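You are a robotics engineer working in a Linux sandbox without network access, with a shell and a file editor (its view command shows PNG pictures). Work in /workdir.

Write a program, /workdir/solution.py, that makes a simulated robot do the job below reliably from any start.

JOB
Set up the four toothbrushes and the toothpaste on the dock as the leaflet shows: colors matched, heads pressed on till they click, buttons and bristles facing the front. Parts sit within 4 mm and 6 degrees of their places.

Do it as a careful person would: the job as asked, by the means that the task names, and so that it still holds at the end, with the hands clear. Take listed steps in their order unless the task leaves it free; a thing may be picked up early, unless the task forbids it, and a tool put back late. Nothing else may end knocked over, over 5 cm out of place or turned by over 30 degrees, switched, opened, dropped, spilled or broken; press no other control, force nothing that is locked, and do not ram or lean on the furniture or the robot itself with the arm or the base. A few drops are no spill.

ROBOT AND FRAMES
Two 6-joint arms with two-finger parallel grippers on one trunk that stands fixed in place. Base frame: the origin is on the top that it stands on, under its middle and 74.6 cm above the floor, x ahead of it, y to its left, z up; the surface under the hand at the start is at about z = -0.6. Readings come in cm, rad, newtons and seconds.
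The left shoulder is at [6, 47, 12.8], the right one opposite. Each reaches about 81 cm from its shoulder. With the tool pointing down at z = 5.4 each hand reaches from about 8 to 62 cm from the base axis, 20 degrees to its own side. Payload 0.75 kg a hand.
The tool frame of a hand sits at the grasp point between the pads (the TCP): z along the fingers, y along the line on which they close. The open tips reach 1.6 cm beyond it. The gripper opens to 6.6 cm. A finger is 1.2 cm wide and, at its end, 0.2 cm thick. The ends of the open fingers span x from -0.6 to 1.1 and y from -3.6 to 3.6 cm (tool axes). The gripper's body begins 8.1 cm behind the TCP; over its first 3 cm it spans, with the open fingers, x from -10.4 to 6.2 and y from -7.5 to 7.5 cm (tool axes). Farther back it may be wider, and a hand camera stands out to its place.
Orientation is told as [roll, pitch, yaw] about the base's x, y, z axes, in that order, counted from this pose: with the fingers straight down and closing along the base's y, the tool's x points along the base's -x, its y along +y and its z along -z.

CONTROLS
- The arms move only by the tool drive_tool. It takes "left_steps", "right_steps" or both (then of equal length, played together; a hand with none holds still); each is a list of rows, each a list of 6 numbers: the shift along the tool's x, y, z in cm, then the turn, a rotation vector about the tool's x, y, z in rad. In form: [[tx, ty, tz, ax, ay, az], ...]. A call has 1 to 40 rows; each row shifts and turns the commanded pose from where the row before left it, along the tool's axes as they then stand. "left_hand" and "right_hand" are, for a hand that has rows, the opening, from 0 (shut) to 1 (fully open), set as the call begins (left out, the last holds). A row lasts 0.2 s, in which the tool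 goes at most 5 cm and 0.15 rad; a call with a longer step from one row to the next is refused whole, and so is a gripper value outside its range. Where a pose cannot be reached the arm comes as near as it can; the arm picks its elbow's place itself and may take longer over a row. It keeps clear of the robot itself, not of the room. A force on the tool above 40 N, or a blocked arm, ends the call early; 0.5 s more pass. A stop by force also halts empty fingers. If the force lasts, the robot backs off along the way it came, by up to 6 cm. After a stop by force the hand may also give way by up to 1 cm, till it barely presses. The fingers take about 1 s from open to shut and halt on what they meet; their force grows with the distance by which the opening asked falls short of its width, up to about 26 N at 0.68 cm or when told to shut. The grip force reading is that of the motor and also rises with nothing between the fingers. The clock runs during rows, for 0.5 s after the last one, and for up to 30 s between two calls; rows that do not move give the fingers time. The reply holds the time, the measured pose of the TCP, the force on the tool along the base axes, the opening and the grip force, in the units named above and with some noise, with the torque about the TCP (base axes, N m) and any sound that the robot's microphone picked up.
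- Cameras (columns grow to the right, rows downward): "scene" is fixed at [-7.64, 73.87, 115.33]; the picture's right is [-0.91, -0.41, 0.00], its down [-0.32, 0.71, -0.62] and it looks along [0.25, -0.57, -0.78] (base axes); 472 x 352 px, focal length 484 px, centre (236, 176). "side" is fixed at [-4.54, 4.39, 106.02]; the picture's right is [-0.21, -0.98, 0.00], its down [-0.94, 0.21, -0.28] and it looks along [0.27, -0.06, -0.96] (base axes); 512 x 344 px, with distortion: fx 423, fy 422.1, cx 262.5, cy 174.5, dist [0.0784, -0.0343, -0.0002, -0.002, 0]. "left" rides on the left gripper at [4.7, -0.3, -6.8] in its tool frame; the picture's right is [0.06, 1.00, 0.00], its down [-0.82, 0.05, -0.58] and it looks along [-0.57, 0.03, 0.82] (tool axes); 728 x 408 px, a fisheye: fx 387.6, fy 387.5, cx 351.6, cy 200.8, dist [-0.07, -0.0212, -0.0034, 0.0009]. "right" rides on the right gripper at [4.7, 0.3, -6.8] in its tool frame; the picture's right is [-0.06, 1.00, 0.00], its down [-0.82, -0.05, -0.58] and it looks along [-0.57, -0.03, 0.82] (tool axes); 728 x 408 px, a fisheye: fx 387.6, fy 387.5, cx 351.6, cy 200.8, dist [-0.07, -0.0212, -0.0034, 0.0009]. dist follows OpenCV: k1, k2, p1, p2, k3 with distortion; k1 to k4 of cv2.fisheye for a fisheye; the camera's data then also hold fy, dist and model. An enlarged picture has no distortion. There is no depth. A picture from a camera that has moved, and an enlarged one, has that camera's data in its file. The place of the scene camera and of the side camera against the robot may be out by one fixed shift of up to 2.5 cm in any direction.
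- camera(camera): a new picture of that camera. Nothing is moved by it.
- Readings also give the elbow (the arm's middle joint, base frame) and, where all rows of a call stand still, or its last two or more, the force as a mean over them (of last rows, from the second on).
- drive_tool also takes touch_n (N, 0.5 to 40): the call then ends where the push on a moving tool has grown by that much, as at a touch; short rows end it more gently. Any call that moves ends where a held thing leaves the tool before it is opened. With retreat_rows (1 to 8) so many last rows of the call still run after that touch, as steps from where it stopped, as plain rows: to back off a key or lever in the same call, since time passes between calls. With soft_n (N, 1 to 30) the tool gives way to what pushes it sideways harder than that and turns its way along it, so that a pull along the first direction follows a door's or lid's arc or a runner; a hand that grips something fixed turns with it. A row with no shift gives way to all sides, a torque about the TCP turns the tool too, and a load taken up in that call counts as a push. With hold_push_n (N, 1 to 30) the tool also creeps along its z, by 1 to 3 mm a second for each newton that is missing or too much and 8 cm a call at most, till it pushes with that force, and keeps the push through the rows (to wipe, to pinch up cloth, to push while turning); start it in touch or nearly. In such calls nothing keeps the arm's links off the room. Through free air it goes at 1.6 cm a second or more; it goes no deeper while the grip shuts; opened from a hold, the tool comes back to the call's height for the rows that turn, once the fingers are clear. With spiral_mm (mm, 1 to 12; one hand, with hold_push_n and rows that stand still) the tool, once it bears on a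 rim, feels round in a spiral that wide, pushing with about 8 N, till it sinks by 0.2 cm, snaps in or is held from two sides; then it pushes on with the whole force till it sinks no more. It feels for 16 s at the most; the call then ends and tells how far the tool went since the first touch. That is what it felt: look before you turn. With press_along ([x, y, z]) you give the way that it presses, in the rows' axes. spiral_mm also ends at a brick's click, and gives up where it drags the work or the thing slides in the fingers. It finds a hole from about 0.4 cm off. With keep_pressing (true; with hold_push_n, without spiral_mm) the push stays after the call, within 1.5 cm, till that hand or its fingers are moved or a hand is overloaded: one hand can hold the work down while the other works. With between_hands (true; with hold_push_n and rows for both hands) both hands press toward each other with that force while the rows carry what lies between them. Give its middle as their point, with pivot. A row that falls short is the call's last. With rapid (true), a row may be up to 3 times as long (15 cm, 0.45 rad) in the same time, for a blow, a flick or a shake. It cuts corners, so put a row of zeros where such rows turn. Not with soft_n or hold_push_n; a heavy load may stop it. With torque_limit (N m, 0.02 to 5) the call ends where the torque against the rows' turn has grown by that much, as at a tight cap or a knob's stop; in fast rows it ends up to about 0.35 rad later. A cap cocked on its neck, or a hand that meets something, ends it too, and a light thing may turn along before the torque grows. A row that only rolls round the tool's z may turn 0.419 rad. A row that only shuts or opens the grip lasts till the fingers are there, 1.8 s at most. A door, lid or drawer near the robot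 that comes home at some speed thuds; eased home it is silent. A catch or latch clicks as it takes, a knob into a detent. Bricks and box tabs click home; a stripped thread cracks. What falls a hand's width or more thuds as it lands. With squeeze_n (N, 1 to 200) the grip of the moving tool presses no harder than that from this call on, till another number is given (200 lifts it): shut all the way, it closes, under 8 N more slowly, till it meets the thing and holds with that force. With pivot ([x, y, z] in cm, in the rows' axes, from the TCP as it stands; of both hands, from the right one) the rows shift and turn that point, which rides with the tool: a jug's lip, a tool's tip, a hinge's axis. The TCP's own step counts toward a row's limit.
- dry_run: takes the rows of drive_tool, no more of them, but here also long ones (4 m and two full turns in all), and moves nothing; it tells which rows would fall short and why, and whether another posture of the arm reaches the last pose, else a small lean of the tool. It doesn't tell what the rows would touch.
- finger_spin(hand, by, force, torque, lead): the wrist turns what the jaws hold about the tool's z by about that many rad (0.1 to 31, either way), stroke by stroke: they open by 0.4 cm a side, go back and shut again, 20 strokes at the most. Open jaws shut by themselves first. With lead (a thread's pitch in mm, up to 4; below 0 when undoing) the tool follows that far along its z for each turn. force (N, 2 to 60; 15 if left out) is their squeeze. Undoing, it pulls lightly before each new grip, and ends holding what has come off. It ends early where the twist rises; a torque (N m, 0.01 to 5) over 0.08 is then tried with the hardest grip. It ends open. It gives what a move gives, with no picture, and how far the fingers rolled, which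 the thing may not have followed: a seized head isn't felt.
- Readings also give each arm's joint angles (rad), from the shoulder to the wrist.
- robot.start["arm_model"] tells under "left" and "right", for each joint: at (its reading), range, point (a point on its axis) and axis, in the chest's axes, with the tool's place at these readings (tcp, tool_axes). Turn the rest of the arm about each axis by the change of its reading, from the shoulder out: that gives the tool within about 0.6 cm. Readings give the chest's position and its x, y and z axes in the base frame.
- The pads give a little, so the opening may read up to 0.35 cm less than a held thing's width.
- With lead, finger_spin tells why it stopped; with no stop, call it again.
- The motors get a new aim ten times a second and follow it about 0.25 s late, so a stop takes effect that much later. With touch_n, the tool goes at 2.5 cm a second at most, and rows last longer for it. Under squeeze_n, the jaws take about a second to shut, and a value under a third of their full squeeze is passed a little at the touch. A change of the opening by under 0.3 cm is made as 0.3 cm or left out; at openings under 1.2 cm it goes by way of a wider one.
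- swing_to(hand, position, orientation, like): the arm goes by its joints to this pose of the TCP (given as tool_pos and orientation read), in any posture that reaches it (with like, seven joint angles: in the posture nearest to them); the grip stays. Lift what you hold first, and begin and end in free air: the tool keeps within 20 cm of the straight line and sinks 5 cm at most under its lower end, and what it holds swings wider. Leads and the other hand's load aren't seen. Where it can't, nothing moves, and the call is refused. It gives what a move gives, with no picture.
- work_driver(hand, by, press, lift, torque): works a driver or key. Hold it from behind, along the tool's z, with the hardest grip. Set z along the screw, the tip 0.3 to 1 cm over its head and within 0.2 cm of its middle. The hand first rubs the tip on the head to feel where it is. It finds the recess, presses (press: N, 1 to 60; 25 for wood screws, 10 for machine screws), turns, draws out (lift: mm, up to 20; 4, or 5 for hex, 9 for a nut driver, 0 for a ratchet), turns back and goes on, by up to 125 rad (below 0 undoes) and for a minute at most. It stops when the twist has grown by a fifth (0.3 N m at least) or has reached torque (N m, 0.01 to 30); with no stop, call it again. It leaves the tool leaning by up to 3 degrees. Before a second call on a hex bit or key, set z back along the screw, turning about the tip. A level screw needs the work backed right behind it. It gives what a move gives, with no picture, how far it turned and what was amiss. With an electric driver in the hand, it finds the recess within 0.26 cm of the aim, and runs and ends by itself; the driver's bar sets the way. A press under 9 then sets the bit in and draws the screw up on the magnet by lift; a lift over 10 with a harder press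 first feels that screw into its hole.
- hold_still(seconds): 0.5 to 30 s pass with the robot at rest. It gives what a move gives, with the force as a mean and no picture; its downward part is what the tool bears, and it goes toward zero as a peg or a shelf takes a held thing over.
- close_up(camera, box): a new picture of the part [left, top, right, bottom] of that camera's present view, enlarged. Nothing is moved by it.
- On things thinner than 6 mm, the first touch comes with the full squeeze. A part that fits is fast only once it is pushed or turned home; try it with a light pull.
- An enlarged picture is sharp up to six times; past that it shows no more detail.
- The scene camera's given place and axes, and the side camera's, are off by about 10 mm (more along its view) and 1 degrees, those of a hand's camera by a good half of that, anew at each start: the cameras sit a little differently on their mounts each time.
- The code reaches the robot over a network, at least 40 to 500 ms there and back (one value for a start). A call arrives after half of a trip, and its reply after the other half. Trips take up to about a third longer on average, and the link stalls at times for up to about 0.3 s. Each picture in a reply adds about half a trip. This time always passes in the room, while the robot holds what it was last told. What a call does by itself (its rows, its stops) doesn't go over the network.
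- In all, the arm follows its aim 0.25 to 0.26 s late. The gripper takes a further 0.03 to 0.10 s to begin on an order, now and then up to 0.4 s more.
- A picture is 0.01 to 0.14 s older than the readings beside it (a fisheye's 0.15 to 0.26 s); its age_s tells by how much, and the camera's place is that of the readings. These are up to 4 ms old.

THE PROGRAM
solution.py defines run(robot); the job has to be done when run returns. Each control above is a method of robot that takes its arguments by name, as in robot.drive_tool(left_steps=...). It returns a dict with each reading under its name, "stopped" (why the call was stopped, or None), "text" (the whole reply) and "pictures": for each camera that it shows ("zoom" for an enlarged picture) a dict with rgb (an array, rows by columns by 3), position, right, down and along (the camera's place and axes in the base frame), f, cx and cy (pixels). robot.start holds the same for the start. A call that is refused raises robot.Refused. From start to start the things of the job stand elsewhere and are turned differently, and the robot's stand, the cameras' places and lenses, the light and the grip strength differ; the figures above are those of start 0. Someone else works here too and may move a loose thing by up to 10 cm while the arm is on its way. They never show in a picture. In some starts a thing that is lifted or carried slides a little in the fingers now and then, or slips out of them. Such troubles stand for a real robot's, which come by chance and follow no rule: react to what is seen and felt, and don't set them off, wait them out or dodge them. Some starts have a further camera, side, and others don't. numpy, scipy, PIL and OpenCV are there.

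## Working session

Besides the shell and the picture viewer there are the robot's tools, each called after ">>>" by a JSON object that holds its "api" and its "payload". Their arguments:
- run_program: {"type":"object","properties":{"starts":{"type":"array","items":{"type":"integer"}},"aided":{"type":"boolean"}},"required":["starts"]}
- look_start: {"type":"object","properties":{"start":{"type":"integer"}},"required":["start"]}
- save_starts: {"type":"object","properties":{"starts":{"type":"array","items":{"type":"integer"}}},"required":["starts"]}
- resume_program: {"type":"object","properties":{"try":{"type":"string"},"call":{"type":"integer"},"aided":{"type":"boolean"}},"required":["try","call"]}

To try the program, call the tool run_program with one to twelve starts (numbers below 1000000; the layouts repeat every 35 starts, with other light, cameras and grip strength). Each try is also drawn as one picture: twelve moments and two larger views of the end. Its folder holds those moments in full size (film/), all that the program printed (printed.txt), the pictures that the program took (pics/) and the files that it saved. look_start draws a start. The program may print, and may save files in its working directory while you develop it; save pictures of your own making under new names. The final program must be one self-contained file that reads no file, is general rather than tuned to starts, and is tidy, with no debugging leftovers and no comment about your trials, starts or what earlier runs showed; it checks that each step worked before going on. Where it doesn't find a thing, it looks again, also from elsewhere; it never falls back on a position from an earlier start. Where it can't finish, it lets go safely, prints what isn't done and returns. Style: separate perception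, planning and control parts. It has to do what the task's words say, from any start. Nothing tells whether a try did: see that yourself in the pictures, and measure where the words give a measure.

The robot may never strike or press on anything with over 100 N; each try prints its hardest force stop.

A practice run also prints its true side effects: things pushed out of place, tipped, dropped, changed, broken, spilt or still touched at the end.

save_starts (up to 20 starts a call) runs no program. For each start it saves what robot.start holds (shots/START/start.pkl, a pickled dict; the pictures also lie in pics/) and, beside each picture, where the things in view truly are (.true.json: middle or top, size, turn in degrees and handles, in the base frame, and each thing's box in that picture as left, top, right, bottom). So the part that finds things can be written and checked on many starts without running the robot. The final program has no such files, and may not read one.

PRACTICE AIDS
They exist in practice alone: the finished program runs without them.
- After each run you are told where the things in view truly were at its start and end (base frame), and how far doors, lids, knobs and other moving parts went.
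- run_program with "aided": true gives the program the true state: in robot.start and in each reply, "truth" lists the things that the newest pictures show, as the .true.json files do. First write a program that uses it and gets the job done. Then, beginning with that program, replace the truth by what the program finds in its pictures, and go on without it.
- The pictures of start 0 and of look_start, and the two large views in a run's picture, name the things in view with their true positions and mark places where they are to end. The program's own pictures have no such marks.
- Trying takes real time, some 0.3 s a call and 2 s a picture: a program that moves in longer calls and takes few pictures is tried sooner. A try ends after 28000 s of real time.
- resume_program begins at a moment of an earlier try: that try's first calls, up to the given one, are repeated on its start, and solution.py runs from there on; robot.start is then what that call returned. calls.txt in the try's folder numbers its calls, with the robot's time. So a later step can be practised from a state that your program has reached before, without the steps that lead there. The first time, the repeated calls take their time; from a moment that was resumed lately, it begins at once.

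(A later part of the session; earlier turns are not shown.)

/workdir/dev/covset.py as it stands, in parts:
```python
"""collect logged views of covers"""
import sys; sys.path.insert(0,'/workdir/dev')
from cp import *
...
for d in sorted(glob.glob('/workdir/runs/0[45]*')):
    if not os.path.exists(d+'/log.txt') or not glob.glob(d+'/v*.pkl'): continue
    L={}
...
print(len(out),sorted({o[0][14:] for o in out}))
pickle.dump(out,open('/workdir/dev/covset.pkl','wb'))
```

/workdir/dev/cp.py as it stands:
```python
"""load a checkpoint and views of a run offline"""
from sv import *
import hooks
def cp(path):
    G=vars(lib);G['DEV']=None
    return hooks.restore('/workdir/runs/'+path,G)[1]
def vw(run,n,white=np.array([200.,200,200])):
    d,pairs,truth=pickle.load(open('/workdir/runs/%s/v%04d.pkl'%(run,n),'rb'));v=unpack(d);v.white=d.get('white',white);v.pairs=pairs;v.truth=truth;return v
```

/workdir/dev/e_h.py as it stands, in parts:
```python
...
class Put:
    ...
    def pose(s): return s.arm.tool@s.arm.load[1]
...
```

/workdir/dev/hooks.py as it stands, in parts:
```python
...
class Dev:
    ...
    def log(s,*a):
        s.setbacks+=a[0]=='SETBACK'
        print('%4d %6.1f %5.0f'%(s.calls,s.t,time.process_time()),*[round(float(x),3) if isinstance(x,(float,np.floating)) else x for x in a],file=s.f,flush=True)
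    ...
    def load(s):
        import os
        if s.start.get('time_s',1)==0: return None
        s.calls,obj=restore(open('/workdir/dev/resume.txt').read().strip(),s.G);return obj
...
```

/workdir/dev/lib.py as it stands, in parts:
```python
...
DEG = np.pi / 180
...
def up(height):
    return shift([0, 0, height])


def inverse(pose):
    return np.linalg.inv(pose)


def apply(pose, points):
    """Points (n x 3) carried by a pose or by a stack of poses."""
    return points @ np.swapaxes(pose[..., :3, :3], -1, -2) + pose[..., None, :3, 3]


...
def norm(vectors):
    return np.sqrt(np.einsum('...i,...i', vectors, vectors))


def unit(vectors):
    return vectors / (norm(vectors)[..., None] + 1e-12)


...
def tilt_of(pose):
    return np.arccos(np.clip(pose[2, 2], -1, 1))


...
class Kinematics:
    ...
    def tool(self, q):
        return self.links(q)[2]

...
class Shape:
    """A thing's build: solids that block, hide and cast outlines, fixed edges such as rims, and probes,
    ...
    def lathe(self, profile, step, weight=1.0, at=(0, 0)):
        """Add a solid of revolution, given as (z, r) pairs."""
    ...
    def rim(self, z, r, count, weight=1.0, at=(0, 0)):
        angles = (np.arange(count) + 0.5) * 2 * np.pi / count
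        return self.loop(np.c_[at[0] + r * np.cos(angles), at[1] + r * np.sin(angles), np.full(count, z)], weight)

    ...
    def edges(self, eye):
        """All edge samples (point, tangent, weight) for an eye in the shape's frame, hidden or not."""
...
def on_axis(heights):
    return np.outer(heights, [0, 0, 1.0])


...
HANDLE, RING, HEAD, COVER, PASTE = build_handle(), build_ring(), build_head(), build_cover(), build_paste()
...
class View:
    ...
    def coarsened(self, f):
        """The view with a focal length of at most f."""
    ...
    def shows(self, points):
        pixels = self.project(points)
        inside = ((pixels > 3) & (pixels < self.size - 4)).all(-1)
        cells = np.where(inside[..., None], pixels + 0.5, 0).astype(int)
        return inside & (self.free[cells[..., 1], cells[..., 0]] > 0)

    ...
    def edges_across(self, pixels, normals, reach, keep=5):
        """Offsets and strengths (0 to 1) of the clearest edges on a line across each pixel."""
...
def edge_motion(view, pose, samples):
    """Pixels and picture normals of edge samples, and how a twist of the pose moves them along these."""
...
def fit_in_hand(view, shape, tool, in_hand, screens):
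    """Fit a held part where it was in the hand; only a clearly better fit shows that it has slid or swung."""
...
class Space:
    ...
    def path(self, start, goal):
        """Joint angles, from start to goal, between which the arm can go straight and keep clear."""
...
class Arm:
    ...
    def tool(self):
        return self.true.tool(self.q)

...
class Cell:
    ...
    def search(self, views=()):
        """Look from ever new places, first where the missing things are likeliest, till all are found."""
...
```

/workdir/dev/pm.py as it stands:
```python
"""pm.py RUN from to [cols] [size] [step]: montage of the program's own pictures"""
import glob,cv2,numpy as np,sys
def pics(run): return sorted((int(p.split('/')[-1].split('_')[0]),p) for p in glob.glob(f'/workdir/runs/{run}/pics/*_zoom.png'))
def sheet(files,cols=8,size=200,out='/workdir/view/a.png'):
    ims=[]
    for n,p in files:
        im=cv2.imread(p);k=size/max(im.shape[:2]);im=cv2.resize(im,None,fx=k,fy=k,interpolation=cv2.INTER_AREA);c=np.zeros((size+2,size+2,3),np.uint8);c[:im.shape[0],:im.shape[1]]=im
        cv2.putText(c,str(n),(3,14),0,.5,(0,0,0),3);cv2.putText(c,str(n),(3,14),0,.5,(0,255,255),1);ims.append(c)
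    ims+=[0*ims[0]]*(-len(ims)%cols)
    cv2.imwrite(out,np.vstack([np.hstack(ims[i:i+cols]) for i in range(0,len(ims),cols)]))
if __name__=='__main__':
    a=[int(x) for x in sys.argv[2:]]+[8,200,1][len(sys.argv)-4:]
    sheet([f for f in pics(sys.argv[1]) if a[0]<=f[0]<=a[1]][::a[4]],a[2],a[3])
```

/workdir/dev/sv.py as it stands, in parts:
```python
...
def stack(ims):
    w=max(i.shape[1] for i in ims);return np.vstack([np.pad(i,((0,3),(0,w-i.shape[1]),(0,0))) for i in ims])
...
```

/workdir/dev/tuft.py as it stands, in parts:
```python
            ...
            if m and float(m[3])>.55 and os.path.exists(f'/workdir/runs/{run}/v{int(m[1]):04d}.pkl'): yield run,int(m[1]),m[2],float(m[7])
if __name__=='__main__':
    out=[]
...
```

```bash
cd /workdir && cat > dev/covmap2.py <<'E'
import sys; sys.path.insert(0,'/workdir/dev')
from cp import *
import re
S=pickle.load(open('/workdir/dev/covset.pkl','rb'))
zs=np.r_[np.arange(-.3,.61,.03),np.arange(7.2,8.8,.03)];rs=np.arange(.3,1.45,.02)
acc={};n={}
for d,seq,c,l in S[::2]:
    m=re.search(r'\| T \[([^\]]*)\]',l)
    if not m or norm(np.array(m[1].split(),float))>.4: continue
    dd,pairs,truth=pickle.load(open(d+'/v%04d.pkl'%c,'rb'))
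    P=pairs[0][1]
    if P is None: continue
    v=vw(d[14:],c);v=v.coarsened(36*norm(v.eye-apply(P,on_axis([4.]))[0]))
    e=apply(inverse(P),v.eye[None])[0];az=np.arctan2(e[1],e[0]);el=np.degrees(np.arctan2(e[2]-8,norm(e[:2])))
    band=0 if el<25 else 1 if el<42 else 2
    for half in(0,1):
        a=az+half*np.pi+np.linspace(-1.2,1.2,9)
        Z,R,A=np.meshgrid(zs,rs,a,indexing='ij')
        s=np.stack([R*np.cos(A),R*np.sin(A),Z,-np.sin(A),np.cos(A),0*A,0*A+1],-1).reshape(-1,7)
        ok=v.shows(apply(P,s[:,:3]));sc=np.zeros(len(s))
        idx=np.nonzero(ok)[0]
        for k in range(0,len(idx),30000):
            i=idx[k:k+30000]
            px,nr,_=edge_motion(v,P,s[i]);o,st=v.edges_across(px,nr,2,2)
            sc[i]=(st*np.exp(-o*o/2/1.0)).max(1)
        acc[band,half]=acc.get((band,half),0)+sc.reshape(Z.shape).mean(2)**2;n[band,half]=n.get((band,half),0)+1
    if sum(n.values())>500: break
print(n)
rows=[]
for half in(0,1):
    row=[]
    for band in range(3):
        m=np.sqrt(acc[band,half]/n[band,half]);im=cv2.applyColorMap(np.uint8(np.clip(m*330,0,255)),cv2.COLORMAP_JET)
        im=cv2.resize(im[::-1],None,fx=9,fy=6,interpolation=0)
        for i,z in enumerate(zs):
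            if i%5==0: cv2.putText(im,'%.2f'%z,(0,(len(zs)-i)*6),0,.4,(255,255,255))
        for i,r in enumerate(rs):
            if i%5==0 and i: cv2.putText(im,'%.1f'%r,(i*9-6,12),0,.4,(255,255,255))
        row.append(im)
        from scipy.ndimage import maximum_filter
        pk=np.argwhere((m==maximum_filter(m,7))&(m>.25));print(band,half,[(round(zs[i],2),round(rs[j],2),round(m[i,j],2)) for i,j in pk])
    rows.append(np.hstack(row))
cv2.imwrite('/workdir/view/a.png',np.vstack(rows))
E
time python3 dev/covmap2.py | sed 's/np.float64//g'
```

```text
{(0, 0): 173, (0, 1): 173, (1, 0): 54, (1, 1): 54, (2, 0): 24, (2, 1): 24}
0 0 [((-0.06), (1.08), (0.44)), ((-0.0), (1.28), (0.75)), ((7.86), (1.04), (0.39)), ((7.95), (1.18), (0.36)), ((8.19), (0.5), (0.38)), ((8.25), (0.82), (0.27)), ((8.28), (0.74), (0.26)), ((8.4), (0.5), (0.51)), ((8.43), (0.3), (0.4)), ((8.61), (0.3), (0.29))]
1 0 [((-0.0), (1.12), (0.48)), ((-0.0), (1.28), (0.76)), ((0.42), (1.3), (0.39)), ((7.38), (0.32), (0.27)), ((7.44), (0.4), (0.27)), ((7.53), (0.54), (0.26)), ((7.89), (1.04), (0.55)), ((8.19), (0.5), (0.57)), ((8.4), (0.5), (0.68)), ((8.52), (0.3), (0.31)), ((8.58), (0.46), (0.31)), ((8.7), (0.82), (0.25)), ((8.73), (0.34), (0.29)), ((8.76), (0.42), (0.27))]
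2 0 [((-0.3), (1.36), (0.33)), ((-0.0), (1.12), (0.51)), ((-0.0), (1.28), (0.76)), ((0.57), (1.3), (0.45)), ((7.23), (0.54), (0.34)), ((7.29), (0.92), (0.29)), ((7.47), (0.74), (0.34)), ((7.5), (1.02), (0.27)), ((7.59), (1.1), (0.27)), ((7.89), (1.04), (0.56)), ((8.1), (1.04), (0.34)), ((8.19), (0.5), (0.73)), ((8.4), (0.5), (0.82)), ((8.43), (0.32), (0.29)), ((8.61), (0.5), (0.4))]
0 1 [((-0.03), (1.3), (0.28)), ((0.03), (1.1), (0.37)), ((7.89), (1.06), (0.43)), ((7.89), (1.26), (0.37)), ((8.22), (0.4), (0.48)), ((8.4), (0.48), (0.62))]
1 1 [((-0.06), (1.3), (0.3)), ((0.06), (1.06), (0.53)), ((0.21), (1.16), (0.28)), ((7.89), (1.04), (0.55)), ((8.13), (1.04), (0.63)), ((8.19), (0.5), (0.61)), ((8.31), (0.7), (0.59)), ((8.4), (0.5), (0.77)), ((8.61), (0.48), (0.31))]
2 1 [((-0.27), (1.2), (0.34)), ((0.09), (1.24), (0.33)), ((0.18), (1.02), (0.4)), ((0.6), (0.98), (0.31)), ((7.26), (0.88), (0.3)), ((7.38), (0.6), (0.27)), ((7.68), (0.58), (0.31)), ((7.68), (1.28), (0.38)), ((7.95), (1.0), (0.56)), ((8.04), (1.14), (0.63)), ((8.19), (0.5), (0.71)), ((8.37), (0.52), (0.86)), ((8.73), (0.32), (0.41))]
real	0m40.954s
user	0m33.811s
sys	0m4.516s
```

View /workdir/view/a.png

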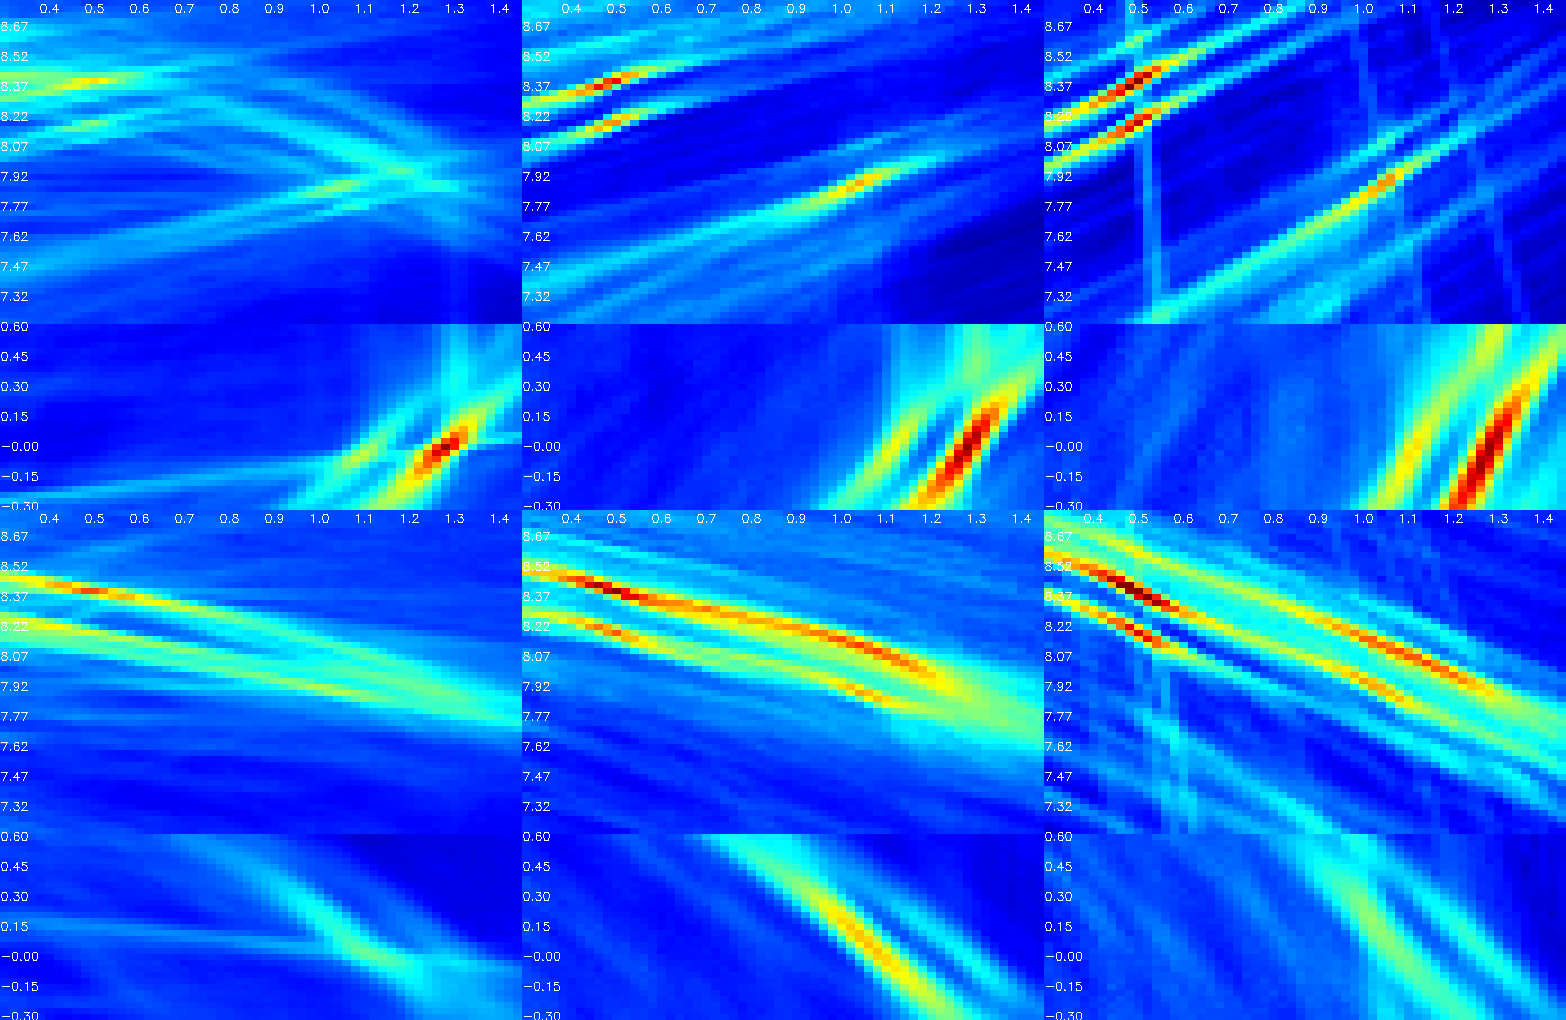

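```bash
cd /workdir && cat > dev/covtrack.py <<'E'
import sys; sys.path.insert(0,'/workdir/dev')
from cp import *
import re,glob,itertools
S=pickle.load(open('/workdir/dev/covset.pkl','rb'))
class Clear(Shape):
    def outline(s,eye):
        a=Shape.outline(s,eye);b=s.inside.marks.copy();b[:,6]*=norm(np.cross(unit(b[:,:3]-eye),b[:,3:6]));return np.vstack([a,b])
class Clear2(Shape):
    def outline(s,eye):
        b=s.edges(eye);b[:,6]*=norm(np.cross(unit(b[:,:3]-eye),b[:,3:6]));return b[b[:,6]>0]
def m1():
    s=Clear('cover',36).lathe([(0,1.28),(7.87,1.27),(8.4,.497)],.35).rim(0,1.28,24).rim(8.4,.497,16)
    s.inside=Shape('').rim(0,1.11,24,.6).rim(7.89,1.05,24,.6).rim(8.19,.497,16,.6);return s
def m2():
    return Clear2('cover',36).lathe([(0,1.28),(7.87,1.27),(8.4,.497)],.35).rim(0,1.28,24).rim(8.4,.497,16).rim(0,1.11,24,.6).rim(7.89,1.05,24,.6).rim(8.19,.497,16,.6)
MODELS=dict(old=COVER,m1=m1(),m2=m2())
if __name__=='__main__':
  part,parts=int(sys.argv[1]),int(sys.argv[2]);out=[];jobs={}
  groups=[(k,list(g)) for k,g in itertools.groupby(S,lambda s:s[:2]) if k[0][14:17]>='046']
  for (d,seq),g in groups[part::parts]:
    if '| T' not in g[0][3]: continue
    run=d[14:]
    if run not in jobs:
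        j=cp(sorted(glob.glob(d+'/cp*.pkl'))[0][14:]);jobs[run]=(j.W,{k:a.true.mount for k,a in j.arms.items()},[l.split() for l in open(d+'/log.txt') if ' short ' in l])
    W,mounts,shorts=jobs[run];side=[w[4] for w in shorts if int(w[0])<=g[0][2]][-1]
    held=None
    for _,_,c,l in g[:9]:
        v=vw(run,c);tool=v.pose@inverse(mounts[side])
        if held is None:
            if v.pairs[0][1] is None: break
            held={k:inverse(tool)@v.pairs[0][1] for k in MODELS}
        T=[t for t in v.truth if 'cover' in t['name']]
        for k,shape in MODELS.items():
            f=fit_in_hand(v,shape,tool,held[k],[]);before=tool@held[k];held[k]=inverse(tool)@f.pose
            m=(f.pose@up(4.2))[:3,3]
            if T:
                t=min(T,key=lambda t:norm(apply(W,np.array([t['centre']]))[0]-m));e=apply(W,np.array([t['centre']]))[0]-m
                out.append((k,run,seq,c,f.score,f.shown,e@unit(m-v.eye),norm(e),tilt_of(inverse(W)@f.pose)/DEG-t['tilt'],norm((f.pose-before)[:3,3]),np.arcsin(-held[k][2,2])/DEG))
  pickle.dump(out,open('/tmp/ct%d.pkl'%part,'wb'))
E
cat > /tmp/ct.py <<'E'
import pickle,numpy as np
o=pickle.load(open('/tmp/ct0.pkl','rb'))+pickle.load(open('/tmp/ct1.pkl','rb'))
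for lo,hi in((-30,36),(36,63),(63,74),(74,91)):
  for k in sorted({r[0] for r in o}):
    a=np.array([r[4:] for r in o if r[0]==k and r[7]<2 and lo<=r[10]<hi]);P=lambda x,p:np.percentile(x,p).round(2)
    print(lo,k,len(a),'score',P(a[:,0],[0,2,10,50]),'shown',P(a[:,1],[10,50]),'depth',P(a[:,2],[1,10,50,90,99]),'tilt',P(abs(a[:,4]),[50,90,99]),'jump',P(a[:,5],[50,90,99]))
E
(OMP_NUM_THREADS=1 timeout 560 python3 dev/covtrack.py 0 4 & OMP_NUM_THREADS=1 timeout 560 python3 dev/covtrack.py 1 4; wait) 2>&1 | tail; python3 /tmp/ct.py
```

```text
-30 m1 102 score [0.39 0.5  0.51 0.57] shown [0.74 0.82] depth [-0.93 -0.52 -0.22  0.03  0.12] tilt [0.51 1.88 2.76] jump [0.04 0.12 1.38]
-30 m2 100 score [0.36 0.45 0.47 0.51] shown [0.73 0.86] depth [-0.92 -0.49 -0.16  0.06  0.13] tilt [0.52 1.24 5.2 ] jump [0.04 0.13 1.45]
-30 old 114 score [0.65 0.67 0.69 0.75] shown [0.68 0.75] depth [-0.62 -0.55 -0.37 -0.04 -0.01] tilt [0.8  1.93 2.96] jump [0.03 0.12 0.18]
36 m1 100 score [0.53 0.55 0.6  0.66] shown [0.75 0.78] depth [-0.18 -0.11  0.01  0.09  0.15] tilt [0.62 1.05 1.36] jump [0.01 0.03 0.52]
36 m2 100 score [0.48 0.48 0.55 0.61] shown [0.78 0.82] depth [-0.22 -0.14  0.01  0.09  0.15] tilt [0.64 1.08 1.73] jump [0.01 0.03 0.59]
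36 old 100 score [0.61 0.64 0.68 0.75] shown [0.67 0.71] depth [-0.49 -0.14 -0.    0.08  0.13] tilt [0.97 1.68 1.92] jump [0.01 0.08 0.56]
63 m1 257 score [0.57 0.59 0.62 0.71] shown [0.8  0.82] depth [-0.15 -0.09 -0.01  0.1   0.2 ] tilt [0.57 0.88 1.12] jump [0.01 0.03 0.23]
63 m2 257 score [0.51 0.54 0.57 0.66] shown [0.82 0.84] depth [-0.15 -0.1  -0.02  0.1   0.2 ] tilt [0.6  0.9  1.11] jump [0.01 0.04 0.23]
63 old 257 score [0.59 0.62 0.65 0.74] shown [0.71 0.73] depth [-0.39 -0.27 -0.07  0.06  0.22] tilt [0.71 2.4  3.03] jump [0.02 0.1  0.25]
74 m1 303 score [0.22 0.61 0.64 0.72] shown [0.85 0.86] depth [-0.08  0.01  0.1   0.17  0.22] tilt [0.34 0.78 1.18] jump [0.01 0.19 0.9 ]
74 m2 303 score [0.17 0.57 0.6  0.68] shown [0.87 0.88] depth [-0.04  0.03  0.1   0.16  0.21] tilt [0.28 0.73 1.05] jump [0.01 0.05 0.89]
74 old 303 score [0.2  0.6  0.64 0.75] shown [0.74 0.76] depth [-0.5  -0.22  0.06  0.18  0.26] tilt [0.37 1.29 2.94] jump [0.02 0.22 0.76]
```

```bash
cd /workdir && python3 - <<'E'
import pickle,numpy as np
o=pickle.load(open('/tmp/ct0.pkl','rb'))+pickle.load(open('/tmp/ct1.pkl','rb'))
D={}
for r in o: D.setdefault(r[1:4],{})[r[0]]=r[4:]
for k,v in D.items():
    if v['old'][6]<36: print(k,*['%s sc %.2f d %.2f tilt %.1f j %.2f |'%(m,v[m][0],v[m][2],v[m][4],v[m][5]) for m in('old','m1')],round(v['old'][6]))
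E
```

```text
('046_start32', 27, 859) old sc 0.78 d -0.13 tilt 0.3 j 0.02 | m1 sc 0.59 d -0.08 tilt 1.7 j 0.07 | 28
('046_start32', 27, 861) old sc 0.83 d -0.02 tilt -0.7 j 0.07 | m1 sc 0.70 d 0.01 tilt -1.1 j 0.13 | 29
('046_start32', 27, 863) old sc 0.85 d -0.07 tilt -0.3 j 0.02 | m1 sc 0.69 d -0.03 tilt -0.9 j 0.02 | 28
('046_start32', 27, 865) old sc 0.87 d -0.02 tilt 0.2 j 0.01 | m1 sc 0.70 d 0.01 tilt 0.5 j 0.00 | 28
('046_start32', 27, 867) old sc 0.84 d -0.04 tilt -0.4 j 0.00 | m1 sc 0.67 d -0.02 tilt -0.1 j 0.01 | 28
('046_start32', 27, 869) old sc 0.87 d -0.06 tilt -0.6 j 0.00 | m1 sc 0.71 d -0.04 tilt -0.3 j 0.00 | 28
('046_start32', 27, 871) old sc 0.86 d -0.02 tilt -0.3 j 0.00 | m1 sc 0.70 d 0.01 tilt -0.0 j 0.01 | 28
('046_start32', 27, 873) old sc 0.89 d -0.12 tilt 0.3 j 0.01 | m1 sc 0.67 d -0.10 tilt 0.6 j 0.01 | 29
('046_start32', 27, 875) old sc 0.88 d -0.05 tilt -0.1 j 0.01 | m1 sc 0.68 d -0.04 tilt 0.0 j 0.00 | 29
('046_start58', 30, 1034) old sc 0.65 d -0.02 tilt 0.3 j 0.02 | m1 sc 0.61 d -0.04 tilt 0.6 j 0.03 | 12
('046_start58', 30, 1036) old sc 0.72 d -0.07 tilt -0.5 j 0.03 | m1 sc 0.66 d -0.06 tilt -0.6 j 0.02 | 12
('046_start58', 30, 1038) old sc 0.71 d -0.06 tilt -0.6 j 0.03 | m1 sc 0.68 d -0.05 tilt -0.6 j 0.02 | 11
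('046_start58', 30, 1040) old sc 0.68 d -0.02 tilt 1.1 j 0.05 | m1 sc 0.66 d 0.01 tilt 0.2 j 0.02 | 10
('046_start58', 30, 1042) old sc 0.67 d -0.07 tilt 1.2 j 0.00 | m1 sc 0.65 d -0.04 tilt 0.2 j 0.00 | 10
('046_start58', 30, 1044) old sc 0.66 d -0.04 tilt 1.3 j 0.00 | m1 sc 0.65 d -0.00 tilt 0.3 j 0.00 | 10
('046_start58', 30, 1046) old sc 0.74 d -0.03 tilt 0.4 j 0.05 | m1 sc 0.67 d -0.02 tilt 0.4 j 0.02 | 11
('046_start58', 30, 1048) old sc 0.69 d -0.03 tilt 1.7 j 0.06 | m1 sc 0.63 d -0.00 tilt 0.5 j 0.02 | 10
('046_start58', 30, 1049) old sc 0.67 d -0.03 tilt 1.6 j 0.00 | m1 sc 0.63 d -0.01 tilt 0.5 j 0.00 | 10
('052_start19', 30, 960) old sc 0.77 d -0.47 tilt 1.0 j 0.15 | m1 sc 0.57 d -0.48 tilt 1.2 j 0.14 | 26
('052_start19', 30, 962) old sc 0.79 d -0.52 tilt 2.5 j 0.06 | m1 sc 0.57 d -0.54 tilt 2.2 j 0.05 | 25
('052_start19', 30, 964) old sc 0.75 d -0.56 tilt -2.2 j 0.04 | m1 sc 0.56 d -0.58 tilt -2.4 j 0.04 | 25
('052_start19', 30, 966) old sc 0.78 d -0.45 tilt -2.4 j 0.04 | m1 sc 0.56 d -0.45 tilt -1.9 j 0.03 | 25
('052_start19', 30, 968) old sc 0.76 d -0.59 tilt -1.8 j 0.11 | m1 sc 0.55 d -0.56 tilt -2.2 j 0.02 | 26
('052_start19', 30, 970) old sc 0.77 d -0.50 tilt -2.4 j 0.09 | m1 sc 0.55 d -0.48 tilt -2.4 j 0.06 | 25
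('052_start19', 30, 972) old sc 0.78 d -0.55 tilt -1.8 j 0.08 | m1 sc 0.56 d -0.53 tilt -2.4 j 0.04 | 26
('052_start19', 30, 974) old sc 0.79 d -0.47 tilt -2.4 j 0.10 | m1 sc 0.59 d -0.47 tilt -2.3 j 0.01 | 25
('052_start19', 30, 976) old sc 0.75 d -0.45 tilt -2.7 j 0.03 | m1 sc 0.60 d -0.54 tilt -2.7 j 0.23 | 25
('052_start19', 38, 1141) old sc 0.75 d -0.56 tilt 1.1 j 0.02 | m1 sc 0.52 d -0.50 tilt 0.7 j 0.04 | 27
('052_start19', 38, 1143) old sc 0.70 d -0.41 tilt -1.1 j 0.19 | m1 sc 0.50 d -0.45 tilt -0.6 j 0.05 | 25
('052_start19', 38, 1145) old sc 0.79 d -0.56 tilt -1.1 j 0.14 | m1 sc 0.56 d -0.54 tilt 0.7 j 0.05 | 27
('052_start19', 38, 1147) old sc 0.75 d -0.58 tilt -0.4 j 0.01 | m1 sc 0.50 d -0.52 tilt 0.7 j 0.02 | 26
('052_start19', 38, 1149) old sc 0.76 d -0.52 tilt -1.6 j 0.01 | m1 sc 0.54 d -0.47 tilt -0.4 j 0.01 | 26
('052_start19', 38, 1151) old sc 0.74 d -0.60 tilt -1.6 j 0.02 | m1 sc 0.53 d -0.58 tilt -1.1 j 0.05 | 27
('052_start19', 38, 1153) old sc 0.75 d -0.58 tilt -1.3 j 0.05 | m1 sc 0.53 d -0.52 tilt -1.2 j 0.10 | 26
('052_start19', 38, 1155) old sc 0.75 d -0.46 tilt -1.0 j 0.02 | m1 sc 0.57 d -0.50 tilt -1.5 j 0.04 | 27
('052_start19', 38, 1157) old sc 0.78 d -0.52 tilt -1.0 j 0.06 | m1 sc 0.57 d -0.46 tilt 0.4 j 0.10 | 27
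('052_start19', 44, 1332) old sc 0.69 d -0.18 tilt 0.8 j 0.05 | m1 sc 0.52 d -0.14 tilt 1.1 j 0.07 | 28
('052_start19', 44, 1334) old sc 0.70 d -0.14 tilt -1.0 j 0.02 | m1 sc 0.52 d -0.13 tilt -1.2 j 0.05 | 29
('052_start19', 44, 1336) old sc 0.67 d -0.16 tilt 0.2 j 0.12 | m1 sc 0.50 d -0.15 tilt -0.5 j 0.06 | 27
('052_start19', 44, 1338) old sc 0.72 d -0.13 tilt 0.5 j 0.13 | m1 sc 0.55 d -0.08 tilt 0.4 j 0.02 | 29
('052_start19', 44, 1340) old sc 0.68 d -0.15 tilt -0.0 j 0.05 | m1 sc 0.51 d -0.11 tilt 0.8 j 0.03 | 28
('052_start19', 44, 1342) old sc 0.74 d -0.31 tilt -5.4 j 0.19 | m1 sc 0.39 d -0.40 tilt -7.8 j 0.09 | 36
('046_start22', 33, 941) old sc 0.77 d -0.20 tilt 1.7 j 0.03 | m1 sc 0.66 d -0.02 tilt 1.1 j 0.04 | 27
('046_start22', 33, 943) old sc 0.80 d -0.27 tilt 3.0 j 0.03 | m1 sc 0.58 d -0.05 tilt -0.0 j 0.02 | 26
('046_start22', 33, 945) old sc 0.73 d -0.24 tilt -1.2 j 0.08 | m1 sc 0.75 d -0.94 tilt 0.4 j 1.50 | 26
('046_start22', 33, 947) old sc 0.78 d -0.36 tilt -0.4 j 0.03 | m1 sc 0.85 d -1.38 tilt 0.6 j 0.80 | 25
('046_start22', 33, 949) old sc 0.79 d -0.38 tilt -1.0 j 0.02 | m1 sc 0.85 d -1.40 tilt 0.7 j 0.04 | 25
('046_start22', 33, 951) old sc 0.78 d -0.34 tilt -0.6 j 0.04 | m1 sc 0.78 d -1.44 tilt 1.6 j 0.14 | 25
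('046_start22', 33, 953) old sc 0.78 d -0.32 tilt -2.0 j 0.11 | m1 sc 0.56 d -1.43 tilt 1.1 j 0.10 | 26
('046_start22', 33, 955) old sc 0.77 d -0.30 tilt -1.6 j 0.02 | m1 sc 0.54 d -1.50 tilt 1.5 j 0.05 | 26
('046_start22', 33, 956) old sc 0.76 d -0.34 tilt -1.5 j 0.07 | m1 sc 0.58 d -1.40 tilt 0.4 j 0.22 | 27
('046_start23', 28, 865) old sc 0.74 d -0.13 tilt 1.0 j 0.03 | m1 sc 0.65 d -0.01 tilt 1.0 j 0.10 | 29
('046_start23', 28, 867) old sc 0.72 d -0.29 tilt 1.1 j 0.12 | m1 sc 0.55 d -0.15 tilt 0.3 j 0.08 | 28
('046_start23', 28, 869) old sc 0.77 d -0.55 tilt -1.7 j 0.11 | m1 sc 0.60 d -0.26 tilt 0.5 j 0.05 | 26
('046_start23', 28, 871) old sc 0.74 d -0.57 tilt -1.4 j 0.04 | m1 sc 0.54 d -0.28 tilt 0.2 j 0.04 | 26
('046_start23', 28, 873) old sc 0.76 d -0.52 tilt -1.5 j 0.02 | m1 sc 0.58 d -0.23 tilt 0.7 j 0.05 | 26
('046_start23', 28, 875) old sc 0.76 d -0.52 tilt -1.7 j 0.04 | m1 sc 0.59 d -0.29 tilt 0.4 j 0.03 | 27
('046_start23', 28, 877) old sc 0.74 d -0.43 tilt 0.0 j 0.03 | m1 sc 0.56 d -0.26 tilt 1.1 j 0.02 | 28
('046_start23', 28, 879) old sc 0.76 d -0.35 tilt 0.0 j 0.00 | m1 sc 0.59 d -0.21 tilt 1.2 j 0.03 | 28
('046_start23', 28, 881) old sc 0.73 d -0.39 tilt 0.3 j 0.01 | m1 sc 0.58 d -0.26 tilt 1.3 j 0.01 | 28
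('052_start120', 18, 657) old sc 0.76 d -0.07 tilt -0.6 j 0.03 | m1 sc 0.62 d -0.05 tilt -0.6 j 0.05 | 29
('052_start120', 18, 659) old sc 0.73 d -0.12 tilt -1.1 j 0.14 | m1 sc 0.62 d 0.05 tilt 0.3 j 0.04 | 28
('052_start120', 18, 661) old sc 0.75 d -0.08 tilt 0.8 j 0.05 | m1 sc 0.68 d 0.04 tilt 1.0 j 0.03 | 29
('052_start120', 18, 663) old sc 0.75 d -0.04 tilt 0.1 j 0.01 | m1 sc 0.68 d 0.08 tilt 0.5 j 0.01 | 29
('052_start120', 18, 665) old sc 0.76 d -0.08 tilt -0.5 j 0.04 | m1 sc 0.66 d 0.04 tilt -0.5 j 0.01 | 30
('052_start120', 18, 667) old sc 0.74 d -0.13 tilt -0.4 j 0.01 | m1 sc 0.67 d -0.00 tilt -0.4 j 0.01 | 29
('052_start120', 18, 669) old sc 0.73 d -0.14 tilt -0.7 j 0.02 | m1 sc 0.67 d 0.04 tilt -0.4 j 0.02 | 29
('052_start120', 18, 671) old sc 0.74 d -0.07 tilt -0.8 j 0.04 | m1 sc 0.63 d 0.05 tilt -0.1 j 0.03 | 29
('052_start120', 18, 673) old sc 0.70 d -0.10 tilt 0.6 j 0.05 | m1 sc 0.66 d 0.02 tilt 0.8 j 0.00 | 30
('052_start124', 26, 808) old sc 0.70 d -0.01 tilt 1.3 j 0.01 | m1 sc 0.54 d 0.12 tilt 1.3 j 0.03 | 27
('052_start124', 26, 810) old sc 0.77 d -0.32 tilt 1.6 j 0.11 | m1 sc 0.53 d -0.09 tilt -0.1 j 0.03 | 27
('052_start124', 26, 812) old sc 0.69 d -0.44 tilt -0.6 j 0.07 | m1 sc 0.50 d -0.19 tilt 0.3 j 0.01 | 27
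('052_start124', 26, 814) old sc 0.74 d -0.50 tilt -0.4 j 0.05 | m1 sc 0.51 d -0.26 tilt 2.6 j 0.24 | 26
('052_start124', 26, 816) old sc 0.74 d -0.46 tilt -0.1 j 0.00 | m1 sc 0.51 d -0.16 tilt 0.6 j 0.24 | 26
('052_start124', 26, 818) old sc 0.71 d -0.51 tilt 0.1 j 0.03 | m1 sc 0.54 d -0.27 tilt 0.2 j 0.04 | 26
('052_start124', 26, 820) old sc 0.71 d -0.45 tilt -0.2 j 0.01 | m1 sc 0.56 d -0.23 tilt 0.3 j 0.01 | 26
('052_start124', 26, 822) old sc 0.74 d -0.52 tilt -0.8 j 0.13 | m1 sc 0.51 d -0.21 tilt 1.4 j 0.05 | 27
('052_start124', 26, 824) old sc 0.79 d -0.49 tilt -0.3 j 0.09 | m1 sc 0.54 d -0.25 tilt 1.4 j 0.05 | 26
('052_start124', 32, 1020) old sc 0.73 d -0.43 tilt 0.5 j 0.01 | m1 sc 0.54 d -0.41 tilt 0.4 j 0.09 | 27
('052_start124', 32, 1022) old sc 0.72 d -0.32 tilt 1.4 j 0.09 | m1 sc 0.54 d -0.41 tilt -0.5 j 0.17 | 27
('052_start124', 32, 1024) old sc 0.71 d -0.39 tilt -0.7 j 0.03 | m1 sc 0.54 d -0.44 tilt 0.3 j 0.09 | 27
('052_start124', 32, 1026) old sc 0.77 d -0.40 tilt -0.4 j 0.05 | m1 sc 0.62 d -0.45 tilt -0.1 j 0.01 | 27
('052_start124', 32, 1028) old sc 0.75 d -0.41 tilt -0.1 j 0.03 | m1 sc 0.58 d -0.44 tilt 0.3 j 0.02 | 28
('052_start124', 32, 1030) old sc 0.76 d -0.41 tilt -0.6 j 0.05 | m1 sc 0.58 d -0.44 tilt 0.1 j 0.00 | 27
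('052_start124', 32, 1032) old sc 0.77 d -0.41 tilt -0.5 j 0.02 | m1 sc 0.54 d -0.38 tilt -0.4 j 0.06 | 26
('052_start124', 32, 1034) old sc 0.81 d -0.47 tilt -0.7 j 0.04 | m1 sc 0.55 d -0.48 tilt -0.3 j 0.05 | 27
('052_start124', 32, 1035) old sc 0.78 d -0.43 tilt -0.4 j 0.01 | m1 sc 0.55 d -0.48 tilt -0.3 j 0.01 | 27
('052_start124', 39, 1168) old sc 0.77 d -0.46 tilt 0.5 j 0.01 | m1 sc 0.55 d -0.49 tilt 0.1 j 0.05 | 27
('052_start124', 39, 1170) old sc 0.76 d -0.37 tilt 2.4 j 0.16 | m1 sc 0.52 d -0.47 tilt -0.8 j 0.16 | 26
('052_start124', 39, 1172) old sc 0.81 d -0.42 tilt -1.2 j 0.12 | m1 sc 0.58 d -0.45 tilt 0.1 j 0.13 | 27
('052_start124', 39, 1174) old sc 0.77 d -0.44 tilt -0.6 j 0.01 | m1 sc 0.56 d -0.50 tilt -0.5 j 0.12 | 27
('052_start124', 39, 1176) old sc 0.75 d -0.41 tilt -0.8 j 0.03 | m1 sc 0.53 d -0.45 tilt 0.5 j 0.12 | 27
('052_start124', 39, 1178) old sc 0.72 d -0.42 tilt -0.4 j 0.01 | m1 sc 0.50 d -0.47 tilt -0.6 j 0.11 | 27
('052_start124', 39, 1180) old sc 0.78 d -0.37 tilt -0.5 j 0.01 | m1 sc 0.51 d -0.42 tilt 0.3 j 0.06 | 27
('052_start124', 39, 1182) old sc 0.79 d -0.36 tilt -0.5 j 0.07 | m1 sc 0.58 d -0.41 tilt -0.1 j 0.10 | 27
('052_start124', 39, 1184) old sc 0.74 d -0.43 tilt -0.4 j 0.01 | m1 sc 0.55 d -0.46 tilt -0.1 j 0.03 | 26
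('052_start124', 47, 1498) old sc 0.74 d -0.47 tilt 0.9 j 0.02 | m1 sc 0.54 d -0.43 tilt 0.4 j 0.03 | 26
('052_start124', 47, 1500) old sc 0.73 d -0.46 tilt 2.7 j 0.08 | m1 sc 0.54 d -0.49 tilt 2.8 j 0.12 | 25
('052_start124', 47, 1502) old sc 0.76 d -0.54 tilt -1.3 j 0.14 | m1 sc 0.67 d -1.19 tilt 1.7 j 1.39 | 26
('052_start124', 47, 1504) old sc 0.81 d -0.54 tilt -1.8 j 0.04 | m1 sc 0.75 d -1.43 tilt -0.9 j 0.45 | 26
('052_start124', 47, 1506) old sc 0.76 d -0.62 tilt -1.5 j 0.08 | m1 sc 0.77 d -1.45 tilt -1.1 j 0.05 | 26
('052_start124', 47, 1508) old sc 0.79 d -0.57 tilt -1.9 j 0.05 | m1 sc 0.78 d -1.57 tilt -1.2 j 0.27 | 26
('052_start124', 47, 1510) old sc 0.74 d -0.50 tilt -1.9 j 0.01 | m1 sc 0.49 d -1.46 tilt -1.9 j 0.09 | 26
('052_start124', 47, 1511) old sc 0.76 d -0.51 tilt -1.7 j 0.02 | m1 sc 0.51 d -1.47 tilt -1.8 j 0.01 | 26
('052_start124', 47, 1513) old sc 0.74 d -0.62 tilt -1.8 j 0.04 | m1 sc 0.48 d -1.58 tilt -1.8 j 0.05 | 26
('052_start19', 45, 1385) old sc 0.78 d 0.31 tilt 1.0 j 0.02 | m1 sc 0.61 d 0.30 tilt 0.2 j 0.07 | 27
('052_start19', 45, 1387) old sc 0.75 d -0.17 tilt 1.1 j 0.16 | m1 sc 0.57 d -0.02 tilt -0.4 j 0.03 | 27
('052_start19', 45, 1393) old sc 0.68 d -0.19 tilt -0.2 j 0.16 | m1 sc 0.57 d 0.00 tilt 0.1 j 0.02 | 28
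('052_start19', 45, 1395) old sc 0.73 d -0.15 tilt 0.2 j 0.02 | m1 sc 0.53 d 0.03 tilt 0.3 j 0.02 | 29
('052_start19', 45, 1397) old sc 0.67 d -0.15 tilt 0.5 j 0.03 | m1 sc 0.54 d 0.04 tilt 0.4 j 0.04 | 29
('052_start19', 45, 1399) old sc 0.69 d -0.22 tilt -0.2 j 0.08 | m1 sc 0.57 d -0.00 tilt -0.9 j 0.02 | 30
('052_start19', 45, 1400) old sc 0.70 d -0.24 tilt 0.2 j 0.04 | m1 sc 0.56 d -0.01 tilt -0.8 j 0.03 | 30
('052_start19', 45, 1402) old sc 0.68 d -0.20 tilt 0.1 j 0.04 | m1 sc 0.54 d 0.05 tilt -0.3 j 0.02 | 30
('052_start19', 45, 1404) old sc 0.72 d -0.25 tilt 0.1 j 0.03 | m1 sc 0.54 d -0.03 tilt -0.9 j 0.04 | 30
```

```bash
cd /workdir/dev && cat > /tmp/vv.py <<'E'
import sys; sys.path.insert(0,'/workdir/dev')
from pm import *
F=[('052_start124',808),('052_start124',814),('052_start124',1502),('046_start22',945),('046_start23',869),('052_start19',1340)]
sheet([(n,glob.glob('/workdir/runs/%s/v%04d*.jpg'%(r,n))[0]) for r,n in F],3,640)
E
python3 /tmp/vv.py
```

```text
(no output)
```

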